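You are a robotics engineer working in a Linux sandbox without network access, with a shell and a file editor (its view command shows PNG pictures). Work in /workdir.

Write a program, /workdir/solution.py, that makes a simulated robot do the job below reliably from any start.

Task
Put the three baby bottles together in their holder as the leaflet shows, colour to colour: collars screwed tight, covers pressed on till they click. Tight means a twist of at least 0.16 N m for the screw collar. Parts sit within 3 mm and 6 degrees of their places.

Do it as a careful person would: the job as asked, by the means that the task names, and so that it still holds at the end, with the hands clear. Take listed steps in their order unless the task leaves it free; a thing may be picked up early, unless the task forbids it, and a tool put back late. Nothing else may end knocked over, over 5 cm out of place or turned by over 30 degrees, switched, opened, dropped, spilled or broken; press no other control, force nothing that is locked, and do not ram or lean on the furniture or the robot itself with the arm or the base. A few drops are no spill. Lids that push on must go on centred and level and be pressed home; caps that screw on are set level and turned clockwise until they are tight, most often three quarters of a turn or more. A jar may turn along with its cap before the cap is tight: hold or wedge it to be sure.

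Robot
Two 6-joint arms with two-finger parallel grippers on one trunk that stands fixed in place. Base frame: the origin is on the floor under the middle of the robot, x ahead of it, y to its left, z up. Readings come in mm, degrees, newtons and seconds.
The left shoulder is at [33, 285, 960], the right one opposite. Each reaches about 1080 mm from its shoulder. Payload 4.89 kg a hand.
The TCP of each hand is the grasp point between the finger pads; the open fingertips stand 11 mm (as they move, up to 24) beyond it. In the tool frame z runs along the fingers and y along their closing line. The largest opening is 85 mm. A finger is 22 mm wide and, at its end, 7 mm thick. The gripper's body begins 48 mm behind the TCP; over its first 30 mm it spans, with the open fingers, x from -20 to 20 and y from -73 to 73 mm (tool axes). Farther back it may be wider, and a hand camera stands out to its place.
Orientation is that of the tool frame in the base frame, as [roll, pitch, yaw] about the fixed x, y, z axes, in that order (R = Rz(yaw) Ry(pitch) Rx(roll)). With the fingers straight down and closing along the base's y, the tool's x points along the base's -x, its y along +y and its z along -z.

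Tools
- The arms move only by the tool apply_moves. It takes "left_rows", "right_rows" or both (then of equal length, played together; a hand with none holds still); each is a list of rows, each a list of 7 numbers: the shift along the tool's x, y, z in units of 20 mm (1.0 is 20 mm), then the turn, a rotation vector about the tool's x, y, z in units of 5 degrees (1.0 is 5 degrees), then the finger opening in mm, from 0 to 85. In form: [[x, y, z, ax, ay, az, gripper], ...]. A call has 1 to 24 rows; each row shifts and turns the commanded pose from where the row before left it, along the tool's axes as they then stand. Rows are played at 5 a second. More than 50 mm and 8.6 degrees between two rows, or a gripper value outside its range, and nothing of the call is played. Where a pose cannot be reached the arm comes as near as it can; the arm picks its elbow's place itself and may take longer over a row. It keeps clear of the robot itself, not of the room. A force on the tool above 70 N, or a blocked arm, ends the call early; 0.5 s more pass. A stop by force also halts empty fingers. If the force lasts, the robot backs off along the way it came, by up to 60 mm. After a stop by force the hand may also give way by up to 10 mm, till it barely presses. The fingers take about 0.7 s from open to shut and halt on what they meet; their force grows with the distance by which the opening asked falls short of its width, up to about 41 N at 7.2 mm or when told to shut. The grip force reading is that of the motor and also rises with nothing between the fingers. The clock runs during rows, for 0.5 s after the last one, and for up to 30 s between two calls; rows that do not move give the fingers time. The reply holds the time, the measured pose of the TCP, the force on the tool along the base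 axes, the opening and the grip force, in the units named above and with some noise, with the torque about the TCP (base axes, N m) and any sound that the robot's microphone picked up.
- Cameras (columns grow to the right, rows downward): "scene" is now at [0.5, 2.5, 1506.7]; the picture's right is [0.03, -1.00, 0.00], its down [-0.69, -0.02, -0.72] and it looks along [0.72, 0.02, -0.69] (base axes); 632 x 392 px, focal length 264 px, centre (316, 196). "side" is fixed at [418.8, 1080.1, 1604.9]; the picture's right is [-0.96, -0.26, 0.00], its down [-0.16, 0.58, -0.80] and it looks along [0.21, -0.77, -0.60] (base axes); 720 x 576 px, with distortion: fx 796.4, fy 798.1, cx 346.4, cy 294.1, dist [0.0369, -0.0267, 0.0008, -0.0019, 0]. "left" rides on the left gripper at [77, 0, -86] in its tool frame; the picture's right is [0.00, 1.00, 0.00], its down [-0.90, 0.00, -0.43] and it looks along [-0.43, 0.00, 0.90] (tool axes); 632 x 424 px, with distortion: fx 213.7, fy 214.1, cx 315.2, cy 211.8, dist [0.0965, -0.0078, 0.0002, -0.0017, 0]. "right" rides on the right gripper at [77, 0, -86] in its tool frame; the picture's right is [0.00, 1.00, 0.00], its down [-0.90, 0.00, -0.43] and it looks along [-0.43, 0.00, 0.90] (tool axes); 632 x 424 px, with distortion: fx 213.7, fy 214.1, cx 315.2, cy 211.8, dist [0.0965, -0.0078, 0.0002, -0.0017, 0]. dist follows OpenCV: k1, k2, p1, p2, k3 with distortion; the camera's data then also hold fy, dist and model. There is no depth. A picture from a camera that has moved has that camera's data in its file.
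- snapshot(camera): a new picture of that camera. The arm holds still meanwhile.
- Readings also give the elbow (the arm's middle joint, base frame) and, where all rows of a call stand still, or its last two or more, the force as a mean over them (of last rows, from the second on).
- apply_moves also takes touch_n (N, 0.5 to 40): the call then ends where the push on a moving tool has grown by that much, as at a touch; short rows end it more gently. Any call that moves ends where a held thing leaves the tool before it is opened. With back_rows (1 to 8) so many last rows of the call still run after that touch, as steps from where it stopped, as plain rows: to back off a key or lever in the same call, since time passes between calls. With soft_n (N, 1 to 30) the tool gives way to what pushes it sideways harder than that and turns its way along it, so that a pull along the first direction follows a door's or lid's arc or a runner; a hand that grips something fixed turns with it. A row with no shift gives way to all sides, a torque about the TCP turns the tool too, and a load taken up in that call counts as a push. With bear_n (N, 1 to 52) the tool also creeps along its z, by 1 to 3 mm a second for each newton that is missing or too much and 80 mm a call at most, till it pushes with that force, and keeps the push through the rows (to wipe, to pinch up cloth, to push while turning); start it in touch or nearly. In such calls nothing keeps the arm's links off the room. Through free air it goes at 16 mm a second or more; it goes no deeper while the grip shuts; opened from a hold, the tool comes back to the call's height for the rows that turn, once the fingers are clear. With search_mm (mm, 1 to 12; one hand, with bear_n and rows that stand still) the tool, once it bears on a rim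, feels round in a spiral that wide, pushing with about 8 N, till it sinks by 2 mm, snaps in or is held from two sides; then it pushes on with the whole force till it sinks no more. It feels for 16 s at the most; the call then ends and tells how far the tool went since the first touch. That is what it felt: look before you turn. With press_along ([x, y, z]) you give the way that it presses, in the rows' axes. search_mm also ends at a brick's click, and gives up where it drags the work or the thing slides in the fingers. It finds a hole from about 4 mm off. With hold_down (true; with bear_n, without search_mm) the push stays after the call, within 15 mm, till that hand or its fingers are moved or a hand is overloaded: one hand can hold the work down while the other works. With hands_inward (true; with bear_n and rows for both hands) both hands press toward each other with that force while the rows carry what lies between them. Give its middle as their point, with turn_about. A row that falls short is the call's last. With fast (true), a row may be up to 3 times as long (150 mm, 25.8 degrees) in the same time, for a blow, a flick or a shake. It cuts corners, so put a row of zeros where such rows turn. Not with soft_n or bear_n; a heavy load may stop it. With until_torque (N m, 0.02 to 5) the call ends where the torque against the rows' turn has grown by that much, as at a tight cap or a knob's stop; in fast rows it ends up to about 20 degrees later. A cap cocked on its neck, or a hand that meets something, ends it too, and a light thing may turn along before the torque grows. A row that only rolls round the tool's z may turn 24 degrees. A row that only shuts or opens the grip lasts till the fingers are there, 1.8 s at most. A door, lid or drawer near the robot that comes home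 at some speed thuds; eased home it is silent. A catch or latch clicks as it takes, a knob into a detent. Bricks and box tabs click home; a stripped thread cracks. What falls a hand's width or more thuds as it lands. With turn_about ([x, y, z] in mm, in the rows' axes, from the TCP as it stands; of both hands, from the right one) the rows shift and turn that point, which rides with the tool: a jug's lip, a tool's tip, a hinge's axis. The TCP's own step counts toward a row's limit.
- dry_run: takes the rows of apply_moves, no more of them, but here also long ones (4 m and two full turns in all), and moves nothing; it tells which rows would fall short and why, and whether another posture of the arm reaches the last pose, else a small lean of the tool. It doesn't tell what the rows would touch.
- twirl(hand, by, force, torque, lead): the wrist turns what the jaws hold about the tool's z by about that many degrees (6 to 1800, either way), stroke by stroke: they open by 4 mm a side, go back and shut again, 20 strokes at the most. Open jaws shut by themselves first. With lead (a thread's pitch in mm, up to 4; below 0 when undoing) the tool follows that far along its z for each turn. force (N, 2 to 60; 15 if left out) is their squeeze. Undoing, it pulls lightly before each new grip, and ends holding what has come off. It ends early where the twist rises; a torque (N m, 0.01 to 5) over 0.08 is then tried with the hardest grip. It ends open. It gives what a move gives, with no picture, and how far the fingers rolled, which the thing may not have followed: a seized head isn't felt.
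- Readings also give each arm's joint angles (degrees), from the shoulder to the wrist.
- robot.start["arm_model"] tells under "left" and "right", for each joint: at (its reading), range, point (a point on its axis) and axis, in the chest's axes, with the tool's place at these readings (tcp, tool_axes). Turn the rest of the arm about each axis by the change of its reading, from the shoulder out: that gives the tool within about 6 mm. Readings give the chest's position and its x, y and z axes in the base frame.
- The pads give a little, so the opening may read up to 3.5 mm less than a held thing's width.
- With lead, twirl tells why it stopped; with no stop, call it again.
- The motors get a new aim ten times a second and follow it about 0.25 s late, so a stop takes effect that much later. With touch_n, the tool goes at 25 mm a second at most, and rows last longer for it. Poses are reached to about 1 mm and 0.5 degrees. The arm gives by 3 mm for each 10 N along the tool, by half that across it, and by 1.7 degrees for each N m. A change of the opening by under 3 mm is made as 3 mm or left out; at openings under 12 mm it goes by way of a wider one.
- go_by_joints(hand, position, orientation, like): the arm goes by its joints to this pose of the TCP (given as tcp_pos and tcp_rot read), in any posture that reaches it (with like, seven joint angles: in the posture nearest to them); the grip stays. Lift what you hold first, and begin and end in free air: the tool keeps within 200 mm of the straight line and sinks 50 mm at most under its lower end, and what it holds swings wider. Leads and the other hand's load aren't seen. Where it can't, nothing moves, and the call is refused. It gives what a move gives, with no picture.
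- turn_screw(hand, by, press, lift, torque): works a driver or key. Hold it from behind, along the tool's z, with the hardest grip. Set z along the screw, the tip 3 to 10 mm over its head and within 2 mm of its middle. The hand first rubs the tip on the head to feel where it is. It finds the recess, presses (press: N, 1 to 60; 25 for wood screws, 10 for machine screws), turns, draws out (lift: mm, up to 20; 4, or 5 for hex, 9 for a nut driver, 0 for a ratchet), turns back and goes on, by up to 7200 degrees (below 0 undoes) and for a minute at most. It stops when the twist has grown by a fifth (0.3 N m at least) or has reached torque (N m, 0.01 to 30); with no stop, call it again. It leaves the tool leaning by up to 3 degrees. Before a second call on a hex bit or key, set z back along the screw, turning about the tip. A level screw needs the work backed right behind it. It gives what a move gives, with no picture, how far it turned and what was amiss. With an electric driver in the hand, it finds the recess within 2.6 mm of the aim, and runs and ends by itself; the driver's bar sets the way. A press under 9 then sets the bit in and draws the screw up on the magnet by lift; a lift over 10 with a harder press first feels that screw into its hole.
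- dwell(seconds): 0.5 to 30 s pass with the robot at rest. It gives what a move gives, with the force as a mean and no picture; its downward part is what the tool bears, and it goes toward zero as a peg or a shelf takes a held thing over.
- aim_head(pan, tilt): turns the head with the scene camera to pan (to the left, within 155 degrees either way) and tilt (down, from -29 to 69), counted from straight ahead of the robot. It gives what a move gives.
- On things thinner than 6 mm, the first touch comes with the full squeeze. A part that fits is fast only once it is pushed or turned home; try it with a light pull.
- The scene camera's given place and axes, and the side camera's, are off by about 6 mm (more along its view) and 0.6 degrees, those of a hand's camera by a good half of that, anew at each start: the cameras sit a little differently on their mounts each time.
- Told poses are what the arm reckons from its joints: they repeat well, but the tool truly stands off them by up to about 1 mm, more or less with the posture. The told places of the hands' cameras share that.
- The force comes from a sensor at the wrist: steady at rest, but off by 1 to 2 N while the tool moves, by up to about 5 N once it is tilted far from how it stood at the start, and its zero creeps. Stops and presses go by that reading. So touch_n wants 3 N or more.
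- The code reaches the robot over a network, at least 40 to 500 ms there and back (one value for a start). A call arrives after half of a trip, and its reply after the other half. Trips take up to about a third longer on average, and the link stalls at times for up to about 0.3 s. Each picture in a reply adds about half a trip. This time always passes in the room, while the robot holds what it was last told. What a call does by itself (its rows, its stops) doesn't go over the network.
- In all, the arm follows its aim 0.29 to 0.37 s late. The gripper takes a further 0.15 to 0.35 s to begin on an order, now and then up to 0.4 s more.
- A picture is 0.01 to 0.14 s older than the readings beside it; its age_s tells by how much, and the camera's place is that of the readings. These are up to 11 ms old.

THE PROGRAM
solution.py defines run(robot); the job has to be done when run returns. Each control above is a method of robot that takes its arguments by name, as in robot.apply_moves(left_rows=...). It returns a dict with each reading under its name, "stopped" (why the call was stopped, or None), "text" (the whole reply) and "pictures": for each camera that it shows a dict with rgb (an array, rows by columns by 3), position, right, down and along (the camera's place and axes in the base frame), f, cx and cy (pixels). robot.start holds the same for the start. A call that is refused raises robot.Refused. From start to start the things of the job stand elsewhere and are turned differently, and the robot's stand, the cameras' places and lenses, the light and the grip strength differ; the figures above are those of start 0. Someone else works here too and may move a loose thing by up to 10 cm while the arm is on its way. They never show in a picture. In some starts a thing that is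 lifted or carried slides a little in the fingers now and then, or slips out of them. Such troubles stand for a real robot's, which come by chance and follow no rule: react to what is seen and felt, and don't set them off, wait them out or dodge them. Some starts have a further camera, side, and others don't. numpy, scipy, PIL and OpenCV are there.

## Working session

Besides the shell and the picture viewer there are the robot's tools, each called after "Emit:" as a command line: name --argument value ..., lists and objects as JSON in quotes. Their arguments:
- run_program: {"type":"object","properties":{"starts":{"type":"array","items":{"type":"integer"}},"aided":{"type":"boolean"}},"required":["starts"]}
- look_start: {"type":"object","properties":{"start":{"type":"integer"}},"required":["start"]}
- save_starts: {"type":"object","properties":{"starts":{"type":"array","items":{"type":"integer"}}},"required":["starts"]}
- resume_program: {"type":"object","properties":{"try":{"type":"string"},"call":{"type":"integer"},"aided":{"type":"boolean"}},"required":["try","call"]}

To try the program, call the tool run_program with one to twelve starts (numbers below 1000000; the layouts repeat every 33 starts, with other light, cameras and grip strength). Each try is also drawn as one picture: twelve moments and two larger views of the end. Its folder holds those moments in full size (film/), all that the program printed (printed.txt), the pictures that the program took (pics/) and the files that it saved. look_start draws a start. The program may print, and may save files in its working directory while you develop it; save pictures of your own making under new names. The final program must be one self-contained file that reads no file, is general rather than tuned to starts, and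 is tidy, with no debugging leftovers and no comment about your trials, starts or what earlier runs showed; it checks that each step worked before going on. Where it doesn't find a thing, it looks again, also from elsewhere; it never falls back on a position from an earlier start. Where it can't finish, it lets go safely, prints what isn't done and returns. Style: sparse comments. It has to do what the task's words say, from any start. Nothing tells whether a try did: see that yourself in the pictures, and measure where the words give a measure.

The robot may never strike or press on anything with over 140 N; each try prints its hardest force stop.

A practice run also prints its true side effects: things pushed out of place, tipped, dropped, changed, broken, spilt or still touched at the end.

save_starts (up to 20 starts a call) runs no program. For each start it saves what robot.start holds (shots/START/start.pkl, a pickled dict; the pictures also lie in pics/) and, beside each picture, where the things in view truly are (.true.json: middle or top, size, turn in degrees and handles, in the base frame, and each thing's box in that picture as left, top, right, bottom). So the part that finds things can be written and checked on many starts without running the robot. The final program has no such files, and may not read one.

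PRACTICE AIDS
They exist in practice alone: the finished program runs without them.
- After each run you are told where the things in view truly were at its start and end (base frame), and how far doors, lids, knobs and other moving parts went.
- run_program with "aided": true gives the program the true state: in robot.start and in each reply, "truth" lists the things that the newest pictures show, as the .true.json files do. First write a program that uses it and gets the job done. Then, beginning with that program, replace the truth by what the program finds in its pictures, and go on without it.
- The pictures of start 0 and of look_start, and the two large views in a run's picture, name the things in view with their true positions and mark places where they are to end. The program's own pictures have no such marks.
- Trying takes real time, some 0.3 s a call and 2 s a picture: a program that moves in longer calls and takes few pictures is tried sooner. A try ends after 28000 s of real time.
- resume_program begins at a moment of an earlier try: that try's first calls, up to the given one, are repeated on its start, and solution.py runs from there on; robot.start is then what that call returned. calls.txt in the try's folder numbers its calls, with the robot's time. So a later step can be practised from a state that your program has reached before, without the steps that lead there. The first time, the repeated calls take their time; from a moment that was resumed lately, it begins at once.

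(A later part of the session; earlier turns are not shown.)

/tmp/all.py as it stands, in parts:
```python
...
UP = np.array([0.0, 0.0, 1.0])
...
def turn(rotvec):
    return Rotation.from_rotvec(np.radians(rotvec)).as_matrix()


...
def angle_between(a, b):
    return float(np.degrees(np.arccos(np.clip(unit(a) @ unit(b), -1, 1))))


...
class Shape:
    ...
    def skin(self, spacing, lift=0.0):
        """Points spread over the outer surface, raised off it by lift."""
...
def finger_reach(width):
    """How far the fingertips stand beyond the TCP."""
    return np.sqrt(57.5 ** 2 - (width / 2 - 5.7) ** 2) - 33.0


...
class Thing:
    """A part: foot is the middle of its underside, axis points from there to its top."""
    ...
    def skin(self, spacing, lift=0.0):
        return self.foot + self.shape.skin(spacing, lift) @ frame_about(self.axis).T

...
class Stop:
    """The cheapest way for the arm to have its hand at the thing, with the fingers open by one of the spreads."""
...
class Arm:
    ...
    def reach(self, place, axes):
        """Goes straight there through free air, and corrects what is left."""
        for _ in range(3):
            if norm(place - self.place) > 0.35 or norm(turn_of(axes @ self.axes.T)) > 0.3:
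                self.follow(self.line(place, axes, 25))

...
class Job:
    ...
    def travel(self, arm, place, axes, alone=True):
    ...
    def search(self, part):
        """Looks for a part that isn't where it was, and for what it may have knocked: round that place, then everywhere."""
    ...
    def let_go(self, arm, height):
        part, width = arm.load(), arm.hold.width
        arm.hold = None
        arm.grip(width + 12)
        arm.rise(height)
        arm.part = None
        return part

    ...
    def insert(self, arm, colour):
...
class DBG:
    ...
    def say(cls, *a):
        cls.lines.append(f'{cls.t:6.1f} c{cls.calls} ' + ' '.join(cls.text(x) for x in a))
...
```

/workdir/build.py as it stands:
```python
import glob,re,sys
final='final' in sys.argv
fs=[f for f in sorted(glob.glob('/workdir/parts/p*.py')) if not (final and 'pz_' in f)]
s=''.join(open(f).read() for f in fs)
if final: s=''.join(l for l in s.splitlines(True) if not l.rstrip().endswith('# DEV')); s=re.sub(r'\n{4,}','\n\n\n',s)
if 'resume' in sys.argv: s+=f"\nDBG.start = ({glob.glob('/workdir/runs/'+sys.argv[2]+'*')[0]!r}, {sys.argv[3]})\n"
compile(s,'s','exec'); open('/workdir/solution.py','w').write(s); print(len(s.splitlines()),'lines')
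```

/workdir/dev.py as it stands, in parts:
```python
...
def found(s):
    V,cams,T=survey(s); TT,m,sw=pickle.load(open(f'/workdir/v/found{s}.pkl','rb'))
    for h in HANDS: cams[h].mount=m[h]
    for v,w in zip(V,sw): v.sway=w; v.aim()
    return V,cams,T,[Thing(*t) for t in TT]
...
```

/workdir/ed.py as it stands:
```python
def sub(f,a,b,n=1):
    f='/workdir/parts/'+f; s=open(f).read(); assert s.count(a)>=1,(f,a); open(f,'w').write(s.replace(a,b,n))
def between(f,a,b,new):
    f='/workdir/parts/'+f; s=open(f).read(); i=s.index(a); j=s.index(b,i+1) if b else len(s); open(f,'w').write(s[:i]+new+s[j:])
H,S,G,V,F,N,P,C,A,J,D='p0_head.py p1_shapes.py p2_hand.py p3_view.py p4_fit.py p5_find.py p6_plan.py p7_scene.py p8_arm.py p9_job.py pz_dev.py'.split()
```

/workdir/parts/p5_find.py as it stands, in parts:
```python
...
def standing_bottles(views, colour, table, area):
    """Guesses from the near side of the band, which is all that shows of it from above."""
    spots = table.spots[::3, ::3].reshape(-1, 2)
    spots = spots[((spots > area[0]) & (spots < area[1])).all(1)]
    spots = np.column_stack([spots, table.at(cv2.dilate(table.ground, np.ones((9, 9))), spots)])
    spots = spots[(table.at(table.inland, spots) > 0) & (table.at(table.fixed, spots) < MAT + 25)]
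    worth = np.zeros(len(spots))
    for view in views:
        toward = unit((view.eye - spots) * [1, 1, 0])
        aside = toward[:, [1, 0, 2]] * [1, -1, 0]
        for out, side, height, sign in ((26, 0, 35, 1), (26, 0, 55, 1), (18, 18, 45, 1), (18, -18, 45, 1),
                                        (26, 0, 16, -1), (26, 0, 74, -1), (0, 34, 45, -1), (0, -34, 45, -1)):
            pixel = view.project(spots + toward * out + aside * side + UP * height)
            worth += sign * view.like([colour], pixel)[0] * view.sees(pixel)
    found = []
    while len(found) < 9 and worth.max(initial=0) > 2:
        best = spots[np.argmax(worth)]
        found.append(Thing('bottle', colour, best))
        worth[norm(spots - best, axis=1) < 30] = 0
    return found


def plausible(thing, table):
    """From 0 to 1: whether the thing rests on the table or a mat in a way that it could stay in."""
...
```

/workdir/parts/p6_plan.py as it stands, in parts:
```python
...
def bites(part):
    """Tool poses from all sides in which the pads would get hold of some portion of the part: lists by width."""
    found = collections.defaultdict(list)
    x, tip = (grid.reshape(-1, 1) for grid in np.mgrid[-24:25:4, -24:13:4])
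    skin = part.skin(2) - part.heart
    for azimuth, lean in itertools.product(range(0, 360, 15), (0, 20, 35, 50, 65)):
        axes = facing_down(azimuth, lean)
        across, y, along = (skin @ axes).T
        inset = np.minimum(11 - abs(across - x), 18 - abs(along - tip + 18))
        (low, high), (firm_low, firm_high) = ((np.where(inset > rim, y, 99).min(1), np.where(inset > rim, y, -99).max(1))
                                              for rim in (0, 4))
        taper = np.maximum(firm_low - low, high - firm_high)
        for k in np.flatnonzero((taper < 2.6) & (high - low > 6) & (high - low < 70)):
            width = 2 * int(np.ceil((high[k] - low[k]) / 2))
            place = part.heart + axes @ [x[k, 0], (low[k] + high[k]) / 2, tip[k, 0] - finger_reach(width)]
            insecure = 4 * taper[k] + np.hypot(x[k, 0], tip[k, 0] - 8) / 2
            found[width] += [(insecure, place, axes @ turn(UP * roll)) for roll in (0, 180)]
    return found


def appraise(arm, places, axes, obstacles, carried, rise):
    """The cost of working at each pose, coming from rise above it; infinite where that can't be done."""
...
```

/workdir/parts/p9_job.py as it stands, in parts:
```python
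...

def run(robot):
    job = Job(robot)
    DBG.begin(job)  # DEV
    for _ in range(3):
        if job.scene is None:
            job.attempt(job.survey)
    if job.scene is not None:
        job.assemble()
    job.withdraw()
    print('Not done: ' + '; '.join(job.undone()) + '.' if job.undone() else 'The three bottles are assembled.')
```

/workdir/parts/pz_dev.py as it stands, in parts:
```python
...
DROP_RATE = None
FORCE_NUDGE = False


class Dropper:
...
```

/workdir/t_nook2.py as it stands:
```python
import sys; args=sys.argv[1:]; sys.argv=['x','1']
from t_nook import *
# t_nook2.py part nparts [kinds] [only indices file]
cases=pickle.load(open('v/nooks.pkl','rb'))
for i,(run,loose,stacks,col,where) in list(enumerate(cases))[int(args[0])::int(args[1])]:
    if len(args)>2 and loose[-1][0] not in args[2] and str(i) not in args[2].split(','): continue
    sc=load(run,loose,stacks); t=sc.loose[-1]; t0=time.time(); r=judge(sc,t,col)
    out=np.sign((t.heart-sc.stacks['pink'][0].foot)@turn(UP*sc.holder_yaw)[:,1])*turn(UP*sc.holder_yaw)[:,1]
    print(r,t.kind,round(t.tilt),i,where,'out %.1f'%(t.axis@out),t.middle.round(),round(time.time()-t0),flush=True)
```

```bash
cd /workdir; cat > /tmp/e5.py <<'E'
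from ed import *
between(P,"        (low, high), (firm_low, firm_high)","    return found\n\n\ndef appraise",'''        (low, high), (firm_low, firm_high) = ((np.where(inset > rim, y, 99).min(1), np.where(inset > rim, y, -99).max(1))
                                              for rim in (0, 3.5))
        taper = np.maximum(firm_low - low, high - firm_high)
        for k in np.flatnonzero((taper < 2.6) & (high - low > 6) & (high - low < 70)):
            width = 2 * int(np.ceil((high[k] - low[k]) / 2))
            contacts = [skin[(inset[k] > 0) & (abs(y - side) < 1.5)].mean(0) for side in (low[k], high[k])]
            skew = angle_between(contacts[1] - contacts[0], axes[:, 1])
            if skew < 28:
                place = part.heart + axes @ [x[k, 0], (low[k] + high[k]) / 2, tip[k, 0] - finger_reach(width)]
                insecure = 4 * taper[k] + skew / 2 + np.hypot(x[k, 0], tip[k, 0] - 8) / 2 + max(width - 2 * part.shape.radius, 0)
                found[width] += [(insecure, place, axes @ turn(UP * roll)) for roll in (0, 180)]
''')
sub(P,"np.mgrid[-24:25:4, -24:13:4]","np.mgrid[-27:28:3, -24:13:3]")
sub(D,"FORCE_NUDGE = False\n","FORCE_NUDGE = False\nNOOK_DROPS = dict(teat=2, collar=1, cover=1, vent=0, bottle=0)\n")
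sub(D,"def run(robot):\n",'''def nook_insert(job, arm, colour, insert=Job.insert, done=collections.Counter(), rng=np.random.default_rng()):
    kind, scene = arm.part.kind, job.scene
    if done[kind, colour] >= NOOK_DROPS[kind]:
        return insert(job, arm, colour)
    done[kind, colour] += 1
    obstacles, R, best = job.obstacles([arm.part]), turn(UP * scene.holder_yaw), None
    for _ in range(6):
        spot = scene.stacks['pink'][0].foot + R @ [rng.choice([-43, 43]) + rng.normal(0, 5), rng.choice([-1, 1]) * rng.uniform(26, 42), 0]
        for z in range(775, 900, 12):
            put = Stop(arm, arm.hold, Thing(kind, arm.part.colour, np.append(spot[:2], z)), obstacles, (14,), 30)
            if put.cost < np.inf:
                if best is None or z < best[0]:
                    best = z, put
                break
    z, put = best
    job.travel(arm, put.above, put.axes)
    arm.reach(put.place, put.axes)
    DBG.say('FORCED NOOK DROP', kind, z)
    job.search(job.let_go(arm, 60))


def run(robot):
    if NOOK_DROPS:
        Job.insert = nook_insert
''')
E
PYTHONPATH=/workdir python /tmp/e5.py; python build.py; I=$(cat v/hard.txt);  (timeout 560 python t_nook2.py 0 2 $I > v/n0.txt 2>&1 &) ; timeout 560 python t_nook2.py 1 2 $I > v/n1.txt 2>&1; sleep 15; cat v/n0.txt v/n1.txt | grep -v ^pinch;  cat v/n0.txt v/n1.txt | grep ^pinch | awk '{print $5,$2}' | sort | uniq -c | tr '\n' ';'; cat v/n0.txt v/n1.txt | awk '{print $NF}' | sort -n | tail -1
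```

```text
2237 lines
none teat 97 64 (135, 0) out -0.8 [863. 100. 761.] 4
none teat 110 86 (40, 16) out -0.9 [734.  62. 764.] 3
none teat 110 96 (50, 26) out 0.3 [608.  45. 764.] 3
none teat 110 110 (-36, 26) out 0.4 [696. 143. 764.] 3
none teat 109 114 (-42, 16) out -0.9 [721.  45. 764.] 3
none teat 110 103 (44, 14) out -0.9 [707. -14. 764.] 3
none collar 90 143 (42, 0) out 0.0 [693. -10. 776.] 6
      1 bottle w56+14;      4 collar w20+14;      3 collar w22+14;     10 collar w50+14;      1 cover w44+14;      2 cover w46+14;      3 cover w48+14;     14 cover w50+14;      1 cover w52+14;      1 cover w62+14;      2 teat w10+14;      1 teat w12+14;      3 teat w12+8;      1 teat w24+14;      1 teat w24+8;      1 teat w28+8;      1 teat w34+14;     13 teat w38+14;      1 teat w44+14;      8 teat w46+14;      1 teat w8+14;      1 vent w12+14;      1 vent w26+14;      1 vent w32+14;11
```

```bash
cd /workdir && ls && wc -l parts/* && cat parts/pz_dev.py
```

```text
build.py
cal1.pkl
cal1.py
cal2.py
cal3.pkl
cal3.py
cam0.py
dev.py
ed.py
holdset.py
map.py
mont.py
parts
parts_025
parts_027
parts_028
parts_029
parts_030
pics
rep.py
runs
shapes0.py
shots
show.py
sm.py
solution.py
src
start0
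stats.py
stats2.py
t1.py
t_21.py
t_21b.py
t_bad.py
t_col.py
t_dbg.py
t_drops.py
t_find.py
t_find2.py
t_high.py
t_hold.py
t_init.py
t_mc.py
t_mc2.py
t_mem.py
t_nook.py
t_nook2.py
t_plan.py
t_s7.py
t_s7b.py
t_search.py
t_shift.py
t_teat.py
t_x.py
t_y.py
t_y2.py
t_y3.py
t_y4.py
t_y5.py
t_y6.py
t_y7.py
t_zone.py
tab.py
tf.sh
v
v_hold.py
    54 parts/p0_head.py
   108 parts/p1_shapes.py
    41 parts/p2_hand.py
   130 parts/p3_view.py
   269 parts/p4_fit.py
   268 parts/p5_find.py
   274 parts/p6_plan.py
   191 parts/p7_scene.py
   106 parts/p8_arm.py
   599 parts/p9_job.py
   197 parts/pz_dev.py
  2237 total


import re, pickle, time, traceback
np.set_printoptions(precision=1, suppress=True, linewidth=250)
KINDS = {'feeding bottle': 'bottle', 'vent tube': 'vent', 'rubber teat': 'teat', 'screw collar': 'collar', 'teat cover': 'cover', 'bottle holder': 'ring'}


class DBG:
    log, pics, truth, t, job, lines = [], [], None, 0, None, []

    @classmethod
    def begin(cls, job):
        cls.job, cls.t0 = job, time.time()

    @classmethod
    def say(cls, *a):
        cls.lines.append(f'{cls.t:6.1f} c{cls.calls} ' + ' '.join(cls.text(x) for x in a))
    calls = -2

    @classmethod
    def text(cls, x):
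        if isinstance(x, Thing):
            return f'<{x.colour} {x.kind} {x.middle} t{x.tilt:.0f} s{x.score:.2f}>'
        if isinstance(x, (list, tuple)):
            return '[' + ' '.join(cls.text(y) for y in x) + ']'
        if isinstance(x, (float, np.floating)) or isinstance(x, np.ndarray) and x.ndim == 0:
            return f'{float(x):.2f}'
        if isinstance(x, np.ndarray) and abs(x).max() < 1.5:
            return np.array2string(x, precision=2)
        return re.sub(r'stopped in row (\d+) \(\w+ hand\):', r'stop\1', str(x)).replace('the force on the tool changed by as much', 'touch')[:170 if isinstance(x, str) and 'force on the tool changed' not in x else 60 if not isinstance(x, str) else 12]

    @classmethod
    def reply(cls, arm, r):
        cls.t = r['time_s']
        cls.calls += 1
        extra = [l[:260] for l in r['text'].split('\n') if not l.startswith(('time_s', 'left_', 'right_', 'chest', 'head')) and l.strip() and 'joints allow' not in l]
        cls.log.append(('reply', cls.t, arm.hand, arm.place, arm.axes, arm.width, arm.force, arm.moment, extra))
        if cls.job and any('force on the tool changed' not in l for l in extra):
            cls.say('   TEXT', *extra)

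    @classmethod
    def picture(cls, arm, r):
        cls.calls += 1
        p = dict(r['pictures'][arm.hand])
        p['rgb'] = cv2.imencode('.png', p['rgb'])[1]
        cls.truth = r.get('truth')
        p.update(hand=arm.hand, tcp=arm.place, axes=arm.axes, width=float(arm.width), truth=cls.truth, mount=arm.camera.mount, gain=arm.camera.gain, t=cls.t)
        cls.pics.append(p)

    @classmethod
    def note(cls, tag, job, *a):
        cls.say(tag, *a)
        if job.scene and tag in ('survey', 'plan', 'plan aside', 'search'):
            cls.log.append(('scene', cls.t, tag, len(cls.pics), [(t.kind, t.colour, t.foot.copy(), t.axis.copy()) for t in job.scene.built + job.scene.loose]))

    @classmethod
    def fitted(cls, tag, view, before, after, axes=None, group=None):
        d = after.heart - before.heart
        if axes is not None:
            d = d @ axes
        true = [t for t in cls.truth or [] if KINDS.get(t['name']) == after.kind and after.kind != 'ring']
        err = ''
        if true:
            t = min(true, key=lambda t: norm(after.middle - t['centre']))
            err = f"err {after.middle - t['centre']} tilt {after.tilt:.0f}/{t['tilt']}"
        cls.log.append(('fit', cls.t, tag, len(cls.pics) - 1, [(t.kind, t.colour, t.foot.copy(), t.axis.copy()) for t in group or [after]],
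                        (before.foot.copy(), before.axis.copy()), after.score, after.seen, err))
        if tag != 'review' or after.seen > 30 and after.score < 0.6 * SURE[after.kind]:
            cls.say(f'   p{len(cls.pics) - 1}', tag, after.colour, after.kind, f's{after.score:.2f}/{after.seen:.0f}', 'd', np.round(d, 1), f'a{angle_between(before.axis, after.axis):.1f}', err)

    points, start = {}, None

    @classmethod
    def checkpoint(cls, job, busy):
        if not busy:
            return
        flat = lambda ts: [(t.kind, t.colour, t.foot.copy(), t.axis.copy()) for t in ts]
        if 'table' not in cls.points:
            cls.points['table'] = {k: (flat(v) if k == 'pegs' else np.float32(v) if isinstance(v, np.ndarray) else v) for k, v in vars(job.scene.table).items()}
        cls.points[cls.calls] = dict(stacks={c: flat(s) for c, s in job.scene.stacks.items()}, loose=flat(job.scene.loose),
                                     cams=[(a.camera.mount, a.camera.gain, a.opening) for a in job.arms], fastened=[(t.kind, t.colour) for t in job.fastened])
        cls.say('CHECKPOINT')

    @classmethod
    def resume(cls, job):
        if cls.start is None:
            return False
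        saved = pickle.load(open(cls.start[0] + '/points.pkl', 'rb'))
        p = saved[cls.start[1]]
        cls.calls = cls.start[1]
        table = Table.__new__(Table)
        table.__dict__.update(saved['table'])
        table.pegs = [Thing(*t) for t in table.pegs]
        job.scene = Scene(table, [Thing(*t) for t in p['loose']])
        job.scene.stacks = {c: [Thing(*t) for t in s] for c, s in p['stacks'].items()}
        for a, c in zip(job.arms, p['cams']):
            a.camera.mount, a.camera.gain, a.opening = c
        job.fastened = {t for t in job.scene.built if (t.kind, t.colour) in p.get('fastened', [])}
        return True

    @classmethod
    def end(cls):
        import gzip
        pickle.dump(cls.points, open('points.pkl', 'wb'))
        cls.say('END real', time.time() - cls.t0, 'cpu', time.process_time())
        open('trace.txt', 'w').write('\n'.join(cls.lines) + '\n')
        pickle.dump((cls.log, cls.pics), open('log.pkl', 'wb'))


_run = run
DROP_RATE = None
FORCE_NUDGE = False
NOOK_DROPS = dict(teat=2, collar=1, cover=1, vent=0, bottle=0)


class Dropper:
    """Opens the fingers at a random moment of a carry."""

    def __init__(self, robot):
        self.robot, self.left, self.hold = robot, None, None
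        self.rng = np.random.default_rng(int(abs(sum(robot.start['left_tcp_pos'])) * 10) + 1)

    def __getattr__(self, name):
        return getattr(self.robot, name)

    def apply_moves(self, **kw):
        key = 'left_rows' if 'left_rows' in kw else 'right_rows'
        arm, rows = DBG.job.arms[key == 'right_rows'], kw[key]
        if arm.hold is not None and arm.hold is not self.hold:
            self.hold, self.left = arm.hold, self.rng.integers(4, 42) if self.rng.random() < DROP_RATE[arm.part.kind] else None
        if arm.hold is None or self.left is None or len(kw) > 1:
            return self.robot.apply_moves(**kw)
        self.left -= len(rows)
        if self.left >= 0:
            return self.robot.apply_moves(**kw)
        at, self.left = len(rows) + self.left, None
        rows = [r[:6] + [r[6] if k < at else min(float(arm.width) + 14, 85)] for k, r in enumerate(rows[:at + 4])]
        self.robot.apply_moves(**{key: rows})
        DBG.calls += 1
        DBG.say('FORCED DROP', arm.part.colour, arm.part.kind)
        return self.robot.apply_moves(**{key: [[0] * 6 + [arm.opening]]})


def forced_install(job, kind, install=Job.install, done=collections.Counter()):
    for part in job.scene.loose:
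        if part.kind == kind and kind in ORDER[2:] and part.tilt > 45 and done[kind, part.colour] < 1:
            done[kind, part.colour] += 1
            return job.work_free(part)
    if kind == 'teat' and not done['nipple']:
        done['nipple'], part = 1, next(t for t in job.scene.loose if t.kind == 'teat')
        keep, GRIPS['teat'] = GRIPS['teat'], GRIPS['teat'][1:]
        way = job.scene.detour(job.arms, part, [])
        GRIPS['teat'] = keep
        if way:
            DBG.note('plan aside', job, part, way[1].hold.slant, way[2].thing)
            job.take(part, way[1])
            return job.lay_down(way[1].arm, way[2])
    return install(job, kind)


def nook_insert(job, arm, colour, insert=Job.insert, done=collections.Counter(), rng=np.random.default_rng()):
    kind, scene = arm.part.kind, job.scene
    if done[kind, colour] >= NOOK_DROPS[kind]:
        return insert(job, arm, colour)
    done[kind, colour] += 1
    obstacles, R, best = job.obstacles([arm.part]), turn(UP * scene.holder_yaw), None
    for _ in range(6):
        spot = scene.stacks['pink'][0].foot + R @ [rng.choice([-43, 43]) + rng.normal(0, 5), rng.choice([-1, 1]) * rng.uniform(26, 42), 0]
        for z in range(775, 900, 12):
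            put = Stop(arm, arm.hold, Thing(kind, arm.part.colour, np.append(spot[:2], z)), obstacles, (14,), 30)
            if put.cost < np.inf:
                if best is None or z < best[0]:
                    best = z, put
                break
    z, put = best
    job.travel(arm, put.above, put.axes)
    arm.reach(put.place, put.axes)
    DBG.say('FORCED NOOK DROP', kind, z)
    job.search(job.let_go(arm, 60))


def run(robot):
    if NOOK_DROPS:
        Job.insert = nook_insert
    if FORCE_NUDGE:
        Job.install = forced_install
    if DROP_RATE:
        robot = Dropper(robot)
    if DBG.start is not None:
        Job.survey = lambda job: DBG.resume(job)
    try:
        _run(robot)
    except Exception:
        DBG.say('CRASH'); DBG.lines += traceback.format_exc().split('\n')
        raise
    finally:
        DBG.end()
```

```bash
cd /workdir && cat parts/p7_scene.py
```

```text
# ---------------------------------------------------------------- what is where

ORDER = ('bottle', 'vent', 'teat', 'collar', 'cover')
SET_DOWN = dict(bottle=PLATE, vent=PLATE + 34, teat=PLATE + 104, collar=PLATE + 96, cover=PLATE + 107)
HOME = dict(SET_DOWN, collar=PLATE + 91, cover=PLATE + 105)
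HOVER = dict(bottle=50, vent=83, teat=45, collar=62, cover=52)
DROPS_IN = dict(bottle=11, vent=8, teat=17, collar=3.5, cover=3.5)
# Tilts at which a part may be let go on the table, each with the tilt that it then comes to rest at.
LAID_AT = dict(bottle={0: 0, 90: 90}, vent={77: 77, 127: 127}, teat={0: 0, 32: 0, 114: 114},
               collar={0: 0, 40: 0, 88: 90, 180: 180}, cover={0: 0, 25: 0, 91: 93, 180: 180})
HOLDER_SIZE = (256, 88)
EASY_REACH = 882.0
AWKWARD, DEAD_END, NO_PLAN = 40.0, 1000.0, (np.inf, None, None)
FORK, LIFT = 16.0, 14.0
Shove = collections.namedtuple('Shove', 'cost arm start axes shift opening width')


def colour_of(kind, bottle):
    return dict(vent='blue', teat='beige').get(kind, bottle)


def resting(part, spot, axis):
    """The part with that axis, just above the spot."""
    thing = Thing(part.kind, part.colour, spot - axis * part.shape.top / 2, axis)
    thing.foot[2] += spot[2] + 1 - thing.lowest
    return thing


RINGS = [('ring', colour) for colour in COLOURS]
PARTS = [(kind, colour_of(kind, colour)) for kind in ORDER for colour in COLOURS]


class Scene:
    """The table, the loose parts, and for each colour the stack of ring and parts in the holder."""

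    def __init__(self, table, things):
        self.table = table
        self.stacks = {t.colour: [t] for t in things if t.kind == 'ring'}
        self.loose = [t for t in things if t.kind != 'ring']
        self.unsure, self.shoves = [], []

    @property
    def built(self):
        return [thing for stack in self.stacks.values() for thing in stack]

    @property
    def things(self):
        return self.built + self.loose + self.table.pegs

    @property
    def missing(self):
        known = collections.Counter((thing.kind, thing.colour) for thing in self.things)
        return list((collections.Counter(PARTS) - known).elements())

    @property
    def holder_yaw(self):
        x, y, _ = self.stacks['yellow'][0].foot - self.stacks['green'][0].foot
        return np.degrees(np.arctan2(y, x))

    def waiting_for(self, kind):
        return [colour for colour, stack in self.stacks.items() if len(stack) == ORDER.index(kind) + 1]

    def seat(self, kind, colour):
        return Thing(kind, colour_of(kind, colour), np.append(self.stacks[colour][-1].foot[:2], SET_DOWN[kind]))

    def obstacles(self, without=()):
        table = self.table
        plate = table.covered(self.stacks['pink'][0].foot, self.holder_yaw, HOLDER_SIZE)
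        heights = np.where(table.fixed > MAT, table.fixed, np.float32(0))
        for spot in self.unsure:
            heights = np.maximum(heights, np.float32(MAT + 104) * (norm(table.spots - spot[:2], axis=2) < 170))
        for thing in self.things:
            if thing not in without:
                skin = thing.skin(1.5)
                np.maximum.at(heights, Table.cells(skin), np.float32(skin[:, 2]))
        return Obstacles(cv2.dilate(np.where(plate, np.float32(PLATE), table.ground), np.ones((3, 3))), heights)

    def goal(self, kind, colour, part):
        return self.seat(kind, colour), self.obstacles(self.stacks[colour][1:] + [part]), HOVER[kind]

    def free_spots(self, obstacles, near, count=5):
        """Level places with room round them, the roomiest and nearest first."""
        level = cv2.morphologyEx(obstacles.ground, cv2.MORPH_GRADIENT, np.ones((3, 3))) == 0
        room = ndimage.distance_transform_edt(level & (obstacles.heights == 0) & (self.table.inland > 30)) * Table.STEP
        worth = np.where(room > 45, np.minimum(room, 90) - norm(self.table.spots - near[:2], axis=2) / 25, -np.inf)
        worth -= np.maximum(self.table.spots[..., 0] - 780, 0) / 3 + np.maximum(200 - self.table.inland, 0) / 5
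        spots = []
        while len(spots) < count and worth.max() > -np.inf:
            cell = np.unravel_index(worth.argmax(), worth.shape)
            spots.append(np.append(self.table.spots[cell], obstacles.ground[cell]))
            worth[norm(self.table.spots - spots[-1][:2], axis=2) < 90] = -np.inf
        return spots

    def lay_downs(self, part, obstacles, tilt):
        """Goals that have the part touch down on a free spot with its axis at that tilt."""
        return [(resting(part, spot, heading(azimuth, tilt)), obstacles, 50)
                for spot in self.free_spots(obstacles, part.heart) for azimuth in (range(0, 360, 45) if tilt % 180 else [0])]

    def around(self, part):
        """The obstacles to taking the part: all but itself and a stack that it sits on."""
        under = [t for stack in self.stacks.values() if norm((part.heart - stack[0].foot)[:2]) < 25 for t in stack]
        return self.obstacles([part] + under)

    def detour(self, arms, part, seats):
        """The best way to lay the part down elsewhere, if possible such that it can be brought to a seat from there."""
        around, best, onward = self.around(part), NO_PLAN, {}
        for tilt, rest in LAID_AT[part.kind].items():
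            for cost, pick, put in plans(arms, part, around, self.lay_downs(part, around, tilt), False):
                if cost >= best[0] or best[0] >= DEAD_END and len(onward) > 60:
                    break
                if put.thing not in onward:
                    laid, spot = put.thing, np.append(put.thing.middle[:2], put.thing.lowest - 1)
                    laid = resting(part, spot, heading(np.degrees(np.arctan2(laid.axis[1], laid.axis[0])), rest))
                    onward[put.thing] = next(plans(arms, laid, around, seats, True), [DEAD_END + rest])[0]
                    best = min(best, (cost + onward[put.thing], pick, put), key=lambda way: way[0])
            if best[0] < DEAD_END:
                break
        return best

    def exits(self, part, around, step):
        """Straight ways from the part into the open, over ground that is less than step higher: cost, azimuth, length."""
        table, found = self.table, []
        free = (around.heights == 0) & (around.ground < part.lowest + step) & (table.inland > 0)
        room = np.minimum(ndimage.distance_transform_edt(free) * Table.STEP, 90) - np.maximum(table.spots[..., 0] - 820, 0) / 2
        for azimuth, length in itertools.product(range(0, 360, 20), (50, 85)):
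            rooms = table.at(room, part.heart + np.outer(np.linspace(0, length - 10, 5), heading(azimuth)))
            if rooms.min() >= min(rooms[0] - 4, 25):
                found.append((-rooms[-1] - length / 5, azimuth, length))
        return found

    def tried(self, part, places):
        """A cost for each place, from how often the fingers have been there without moving the part."""
        return sum(40 * (norm(places - place, axis=1) < 12) for heart, place in self.shoves if norm(heart - part.heart) < 20)

    def pushes(self, arms, part, around, everything):
        skin, fingers = part.skin(3) - part.heart, hand_points(FORK, FORK)
        if part.kind == 'vent':  # its stem would pass between or under the fingers
            skin = skin[skin @ part.axis > -7]
        for (cost, azimuth, length), arm, height in itertools.product(self.exits(part, around, 5), arms, (5, 16)):
            way = heading(azimuth)
            axes = np.array([facing_down(azimuth + yaw, lean) for yaw in range(0, 360, 90) for lean in (0, -15, 15, -30, 30)])
            behind = 17 + 8 * abs(axes[:, :, 1] @ way) - (skin @ way)[abs(skin @ np.cross(UP, way)) < 22].min()
            starts = (np.append(part.heart[:2], part.lowest + height) - np.outer(behind, way)
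                      - axes[:, :, 2] * finger_reach(FORK) + np.outer(11 * abs(axes[:, 2, 0]), UP))
            costs = sum(appraise(arm, starts + way * length * share, axes, around if share else everything, fingers, 60)
                        for share in (0, 0.5, 1)) / 3 + self.tried(part, starts)
            k = costs.argmin()
            yield Shove(cost + costs[k] + height / 2, arm, starts[k], axes[k], way * length, FORK, None)

    def pinches(self, arms, part, around, everything):
        grips = []
        for (width, poses), arm, spread in itertools.product(bites(part).items(), arms, (14, 8)):
            insecure, places, axes = map(np.array, zip(*poses))
            fingers = hand_points(width + spread, width + spread)
            tips = places[:, None] + fingers[fingers[:, 2] > 0, :3][::3] @ axes.transpose(0, 2, 1)
            clear = (tips[..., 2] > np.maximum(everything.heights, everything.ground)[Table.cells(tips)]).all(1)
            if clear.any():
                insecure, places, axes = insecure[clear], places[clear], axes[clear]
                costs = appraise(arm, places, axes, everything, fingers, 60) / 2 + insecure + self.tried(part, places)
                grips += [Shove(costs[k], arm, places[k], axes[k], None, width + spread, width) for k in costs.argsort()[:2]]
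        costs, shifts = map(np.array, zip(*[(cost, heading(azimuth) * length)
                                            for cost, azimuth, length in self.exits(part, around, LIFT)]))
        for grip in sorted(grips, key=lambda grip: grip.cost)[:8]:
            axes, fingers = np.array([grip.axes] * len(shifts)), hand_points(grip.opening, grip.width)
            onward = costs + sum(appraise(grip.arm, grip.start + shifts * share + UP * LIFT, axes, around, fingers, 50)
                                 for share in (0.3, 0.65, 1)) / 6
            yield grip._replace(cost=grip.cost + onward.min(), shift=shifts[onward.argmin()])

    def shove(self, arms, part):
        """The best way to get the part into the open: to push it with the fingertips, or to pinch it and draw it out."""
        maps = self.around(part), self.obstacles()
        ways = itertools.chain(self.pushes(arms, part, *maps), self.pinches(arms, part, *maps))
        return min((way for way in ways if way.cost < np.inf), key=lambda way: way.cost, default=None)

    def holder_shift(self):
        """The least shift over the free table that brings every ring within easy reach of an arm."""
        shoulders = np.array([SHOULDER * MIRROR[hand] for hand in HANDS])
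        rings = np.array([stack[0].foot for stack in self.stacks.values()])
        taken = (self.obstacles(self.built).floors[..., 2] > TABLE) | (cv2.dilate(self.table.ground, np.ones((5, 5))) > TABLE)
        plate = self.table.spots[self.table.covered(self.stacks['pink'][0].foot, self.holder_yaw, HOLDER_SIZE)]
        choices = []
        for azimuth in range(120, 241, 10):
            for distance in range(0, 45, 4):
                shift = heading(azimuth) * distance
                if self.table.at(taken, plate + shift[:2]).sum() > self.table.at(taken, plate).sum():
                    break
                farthest = norm((rings[:, None] + shift - shoulders)[..., :2], axis=2).min(1).max()
                choices.append((10 * max(farthest - EASY_REACH, 0) + distance, shift))
        return min(choices, key=lambda choice: choice[0])[1]
```

```bash
cd /workdir && cat parts/p9_job.py | head -330
```

```text
# ---------------------------------------------------------------- the job

# Poses of the right hand over the table (place, yaw, lean); the left hand takes their mirror images.
SURVEY = [((640, -315, 1030), 0, 0), ((690, -225, 1000), -70, 0), ((620, -185, 960), -10, 10), ((830, -285, 1040), 10, 10),
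          ((640, -425, 980), 70, 0), ((740, -315, 1030), 150, 0)]
TABLE_MIDDLE = np.array([0.0, 45.0, 0.0])
# Grips for screwing (height of the fingertips, width), and strokes (grip, press, turn). Only the step bears a hard press.
COLLAR_BODY, COLLAR_STEP, COLLAR_OPENING, PITCH = (3.0, 49.0), (14.6, 45.0), 62.0, 3.3
STROKES = [(COLLAR_BODY, 11, 320), (COLLAR_STEP, 35, 280), (COLLAR_STEP, 35, 280), (COLLAR_STEP, 48, 200)]
STOP_TWIST, TIGHT_TWIST, LEAST_TURN = 0.28, 0.22, 250.0
PROBES = [(0, 0), (2.5, 0), (-2.5, 0), (0, 2), (0, -2)]
ATTEMPTS, STALLS = 30, 9


def squeeze(part, width):
    """The opening to ask for: a soft teat is only flattened a little."""
    return max(width - 9.0, 0.0) if part.kind == 'teat' else 0.0


class Job:
    def __init__(self, robot):
        self.arms = [Arm(robot, hand) for hand in HANDS]
        self.scene = None
        self.fastened, self.inspected = set(), set()
        self.turns, self.stalls = collections.Counter(), collections.Counter()

    # ---- getting about

    def obstacles(self, without=()):
        if self.scene is None:
            return Obstacles(np.full(Table.SIZE, 880, np.float32), np.zeros(Table.SIZE, np.float32))
        return self.scene.obstacles(without)

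    def way_to(self, arm, place, axes):
        """A route with the usual room round it, or with less where the arm is hemmed in."""
        obstacles = self.obstacles([arm.part])
        for room in (12, 7, 2):
            legs = route(arm.hand, (arm.place, arm.axes), (place, axes), obstacles, arm.carried(), room=room)
            if legs is not None:
                return legs
        return None

    def travel(self, arm, place, axes, alone=True):
        for other in self.arms:
            if alone and other is not arm:
                self.park(other)
        legs = self.way_to(arm, place, axes)
        if legs is None:
            raise Mishap(f'the {arm.hand} arm has no clear way')
        for leg in legs:
            arm.follow(list(zip(*pose_at(arm.hand, leg)[:2])))

    def park(self, arm):
        if norm(arm.place - PARKED * MIRROR[arm.hand]) > 20:
            self.travel(arm, PARKED * MIRROR[arm.hand], facing_down(), alone=False)

    # ---- looking

    def sweep(self):
        """Pictures of the whole table from the free hands."""
        views = []
        for arm in self.arms:
            if arm.hold is None:
                flip, own, arm.opening = MIRROR[arm.hand], [], 85.0
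                for place, yaw, lean in SURVEY:
                    self.travel(arm, place * flip + TABLE_MIDDLE, facing_down(yaw * flip[1], lean))
                    own.append(arm.look())
                balance(own)
                views += own
        return views

    def look_around(self, spot):
        """Pictures of one spot from several sides."""
        obstacles, views = self.obstacles(), []
        free = sorted((arm for arm in self.arms if arm.hold is None), key=lambda arm: norm(arm.place - spot))
        arm, poses = max(((arm, viewpoints(arm, spot, obstacles)) for arm in free), key=lambda choice: len(choice[1]))
        arm.opening = 85.0
        for pose in poses:
            self.travel(arm, *pose)
            views.append(arm.look())
        return views

    def survey(self):
        views = self.sweep()
        table = Table(views)
        calibrate(find(views, RINGS + PARTS[-6:], table, thorough=False), views, table, (6, 4, 3, 2))
        table = Table(views)
        things = find(views, RINGS + PARTS, table)
        if sum(thing.kind == 'ring' for thing in things) < 3:
            views += self.look_around(np.append(table.spots[table.ground == MAT].mean(0), 870))
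            things = find(views, RINGS + PARTS, table)
        if sum(thing.kind == 'ring' for thing in things) < 3:
            raise Mishap('the holder was not found')
        calibrate(things, views, table, (3, 2, 2))
        self.scene = Scene(table, things)
        DBG.note('survey', self, len(things), [arm.camera.mount for arm in self.arms])  # DEV

    def hunt(self, views=(), doubtful=()):
        """Looks all over the table and on the stacks for the parts whose place isn't known."""
        scene, views = self.scene, list(views) + self.sweep()
        scene.loose += find(views, scene.missing, scene.table, scene.things, raised=10, doubtful=doubtful)
        for y in (0, -330, 330):
            if scene.missing:
                close = self.look_around(np.append(scene.stacks['pink'][0].foot[:2] + [0, y], MAT + 20))
                for colour, stack in scene.stacks.items():
                    due = ORDER[min(len(stack), len(ORDER)) - 1]
                    if y == 0 and (due, colour_of(due, colour)) in scene.missing:
                        self.sight_on_stack(close, scene.seat(due, colour), colour)
                views += close
        if scene.missing:
            scene.loose += find(views, scene.missing, scene.table, scene.things, raised=25)
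        DBG.note('search', self, 'hunt', scene.missing, scene.loose[-1:])  # DEV

    def search(self, part):
        """Looks for a part that isn't where it was, and for what it may have knocked: round that place, then everywhere."""
        scene, spot = self.scene, np.append(part.heart[:2], MAT + 30)
        scene.loose = [thing for thing in scene.loose if thing is not part]
        scene.unsure = [spot]
        views, lost = self.look_around(spot), [part]
        for thing in [thing for thing in scene.loose if norm(thing.heart - spot) < 200]:
            trial = thing.copy()
            fit([trial], views, (3, 2), NUDGED, [other for other in scene.things if other is not thing])
            DBG.fitted('review', views[-1], thing, trial)  # DEV
            if trial.seen > 40 and certainty(trial) < 0.6 or norm(trial.heart - thing.heart) > 4:
                scene.loose.remove(thing)
                lost.append(thing)
        for colour, stack in scene.stacks.items():
            if norm((stack[0].foot - spot)[:2]) < 60 and part in lost and self.sight_on_stack(views, part, colour):
                lost.remove(part)
        if lost:
            area = np.clip(spot[:2] + [[-220], [220]], *WORK_AREA)
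            found = find(views, [(thing.kind, thing.colour) for thing in lost], scene.table, scene.things, area, raised=10)
            sure = [thing for thing in found if certainty(thing) > DOUBT]
            scene.loose += sure
            DBG.note('search', self, len(lost), found)  # DEV
            if len(sure) < len(lost):
                self.hunt(views, [thing for thing in found if thing not in sure])
        scene.unsure = []

    def sight_on_stack(self, views, part, colour):
        """Whether the part is on that stack; it joins the stack if it belongs there and sits properly."""
        scene = self.scene
        seat, trials = scene.seat(part.kind, colour), []
        askew = itertools.product((3, 14), [heading(azimuth, 25) for azimuth in range(0, 360, 45)] if len(views) > 1 else [])
        for lift, axis in [(lift, UP) for lift in (0, 6, 12, 18)] + list(askew):
            trials.append(Thing(part.kind, part.colour, seat.foot + UP * lift, axis))
            fit(trials[-1:], views, (5, 4, 3, 2) if axis is UP else (8, 6, 5, 4, 3, 2), FREE, scene.things)
            if certainty(trials[-1]) > DOUBT:
                break
        best = max(trials, key=lambda trial: trial.score)
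        DBG.fitted('placed', views[-1], seat, best)  # DEV
        if certainty(best) < 0.55:
            return False
        off = best.heart - seat.heart
        seated = norm(off[:2]) < 3.5 and abs(off[2]) < 5.5 and best.tilt < 7
        if seated and colour in scene.waiting_for(part.kind) and seat.colour == part.colour:
            scene.stacks[colour].append(seat)
        elif len(views) > 1:
            scene.loose.append(best)
        return seated or len(views) > 1

    def review(self, view, target):
        """Refines the target's place, and returns the loose parts near it that are no longer where they were."""
        scene, gone = self.scene, []
        for thing in scene.loose:
            if norm(thing.heart - target.heart) > 240:
                continue
            trial = thing.copy()
            others = [other for other in scene.things if other is not thing]
            fit([trial], [view], (4, 3, 2), STANDING / 2 if thing.tilt < 0.1 else NUDGED, others)
            DBG.fitted('review' if thing is not target else 'target', view, thing, trial)  # DEV
            if trial.seen > 30 and certainty(trial) < (0.5 if thing is target else 0.3):
                gone.append(thing)
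            elif thing is target:
                thing.foot, thing.axis = trial.foot, trial.axis
        return gone

    def sight_hold(self, arm, view):
        """Measures how the part lies in the fingers; tells whether that could be made out."""
        part = arm.load()
        best = fit_held(part, view)
        DBG.fitted('hold', view, part, best, arm.axes)  # DEV
        if certainty(best) < 0.35:
            return False
        arm.hold.foot, arm.hold.axis = arm.axes.T @ (best.foot - arm.place), arm.axes.T @ best.axis
        return True

    def sight_holder(self, view, colour, hiding=()):
        """Follows the holder's drift, then that of one stack within its ring; tells whether the holder is still there."""
        scene = self.scene
        others, stack = scene.things + list(hiding), scene.stacks[colour]
        before = stack[-1].copy()
        if fit(scene.built, [view], (6, 4, 2), SLIDING, others) < 0.25 and stack[0].seen > 30:
            DBG.fitted('holder lost', view, before, stack[-1], group=scene.built)  # DEV
            self.find_holder()
            return False
        fit(stack[1:] or stack, [view], (2.5, 1.5), STANDING * [0.2, 0.2, 1, 1, 1, 1], others)
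        # A flat view says little about the distance along it.
        sight = unit(stack[-1].heart - view.eye)
        along = unit(sight * [1, 1, 0])
        doubtful = along * ((stack[-1].foot - before.foot) @ along) * ramp(-sight[2], 0.8, 0.4)
        for thing in scene.built:
            thing.foot = thing.foot - doubtful
        DBG.fitted('holder', view, before, stack[-1], group=scene.built)  # DEV
        return True

    def find_holder(self):
        scene = self.scene
        middle = scene.stacks['pink'][0].foot
        scene.unsure = [middle]
        views = self.look_around(middle + UP * 30)
        scene.unsure = []
        rings = find(views, RINGS, scene.table, scene.loose, np.clip(middle[:2] + [[-230], [230]], *WORK_AREA), thorough=False)
        if len(rings) > 1:
            new, old = (np.array([ring.foot for ring in row]) for row in (rings, [scene.stacks[r.colour][0] for r in rings]))
            yaw = np.degrees(np.angle(complex(*(new[0] - new[1])[:2]) / complex(*(old[0] - old[1])[:2])))
            for thing in scene.built:
                thing.move(np.append((new - old).mean(0) * [1, 1, 0], UP * yaw), old.mean(0))
        fit(scene.built, views, (6, 4, 2), SLIDING, scene.things)

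    # ---- taking and putting

    def grasp(self, thing, pick):
        """Comes down from above and shuts the fingers on the thing; tells whether they hold it."""
        arm, hold = pick.arm, pick.hold
        place, axes = hold.pose_near(thing, pick.axes)
        arm.reach(place + way_out(axes) * (pick.rise - 10), axes)
        arm.feel(place, axes, 5)
        DBG.note('at part', self, arm.place - place, arm.stopped)  # DEV
        if norm(arm.place - place) < 4:
            arm.grip(squeeze(thing, hold.width))
            DBG.note('gripped', self, arm.width, arm.force)  # DEV
            if max(arm.opening + 1.2, 0.85 * hold.width - 4) < arm.width < hold.width + 4:
                return True
            arm.grip(pick.opening)
        arm.rise(pick.rise, way_out(axes))
        return False

    def take(self, part, pick):
        arm, hold = pick.arm, pick.hold
        arm.opening = pick.opening
        self.travel(arm, pick.above, pick.axes)
        gone = self.review(arm.look(), part)
        for thing in gone:
            self.search(thing)
        if gone:
            raise Mishap(f'a {gone[0].kind} has been moved')
        if not self.grasp(part, pick):
            self.search(part)
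            raise Mishap(f'the fingers missed the {part.kind}')
        self.scene.loose.remove(part)
        arm.hold, arm.part, hold.taken_at = hold, part, part.tilt
        hold.foot = arm.axes.T @ (part.foot - arm.place) * [1, 0, 1]
        arm.rise(pick.rise, way_out(arm.axes))

    def let_go(self, arm, height):
        part, width = arm.load(), arm.hold.width
        arm.hold = None
        arm.grip(width + 12)
        arm.rise(height)
        arm.part = None
        return part

    def hover(self, arm, goal, colour=None):
        """Brings the held part right over goal(); returns the tool's pose with the part down there."""
        for _ in range(4):
            thing, obstacles, rise = goal()
            put = Stop(arm, arm.hold, thing, obstacles, (12,), rise)
            if put.cost == np.inf:
                break
            self.travel(arm, put.above, put.axes)
            view = arm.look()
            if not self.sight_hold(arm, view) and colour:
                break
            if colour and not self.sight_holder(view, colour, [arm.load()]):
                continue
            place, axes = arm.hold.pose_near(goal()[0], arm.axes)
            if norm(place - put.place) < 6 and norm(turn_of(axes @ put.axes.T)) < 5:
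                arm.reach(place + UP * (rise - 8), axes)
                return place, axes
        raise Mishap(f'the {arm.part.kind} lies badly in the fingers')

    def insert(self, arm, colour):
        scene, kind = self.scene, arm.part.kind
        for along, across in PROBES:
            place, axes = self.hover(arm, lambda: scene.goal(kind, colour, arm.part), colour)
            aside = axes[:, 1] * across + np.cross(UP, axes[:, 1]) * along
            place = place + aside
            arm.reach(arm.place + aside, axes)
            arm.feel(place - UP * 5, axes, 5, slow=20 if kind == 'teat' else 11)
            DBG.note('lowered', self, arm.place - place, arm.stopped, arm.force, arm.width)  # DEV
            if kind == 'teat' and arm.place[2] - place[2] < DROPS_IN[kind]:
                # The flattened teat is tight on the vent's knob: let it spring back, and push its flange down.
                arm.feel(place, axes, 12, slow=20)
                DBG.note('pushed', self, arm.place - place, arm.stopped, arm.force, arm.width)  # DEV
                arm.grip(30)
                arm.feel(place - UP * 5, axes, 5, slow=20)
                DBG.note('caged', self, arm.place - place, arm.stopped, arm.force, arm.width)  # DEV
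                break
            if arm.place[2] - place[2] < DROPS_IN[kind]:
                break
            arm.rise(place[2] + HOVER[kind] - arm.place[2])
        else:
            raise Mishap(f'the {kind} would not go into place')
        part = self.let_go(arm, HOVER[kind] + 10)
        if kind in ('collar', 'cover'):  # these are checked by feel as they are fastened
            return scene.stacks[colour].append(scene.seat(kind, colour))
        if angle_between(arm.axes[:, 2], -UP) > 20:
            poses = viewpoints(arm, part.heart, self.obstacles())
            if poses:
                self.travel(arm, *min(poses, key=lambda pose: norm(turn_of(pose[1] @ arm.axes.T))))
        view = arm.look()
        if self.sight_holder(view, colour, [scene.seat(kind, colour)]) and self.sight_on_stack([view], part, colour):
            self.sight_holder(view, colour)
        else:
            self.search(part)

    def lay_down(self, arm, put):
        place, axes = self.hover(arm, lambda: (put.thing, put.obstacles, put.rise))
        arm.feel(place - UP * 4, axes, 4, slow=10)
        DBG.note('laid', self, arm.place - place, arm.stopped, arm.force, arm.width)  # DEV
        self.search(self.let_go(arm, LOOK_RISE))

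    def install(self, kind):
        """Puts one part of that kind onto its stack, or lays one down so that it can be."""
        scene = self.scene
        fitting = {part: [c for c in scene.waiting_for(kind) if colour_of(kind, c) == part.colour]
                   for part in sorted(scene.loose, key=lambda part: -part.tilt) if part.kind == kind}
```

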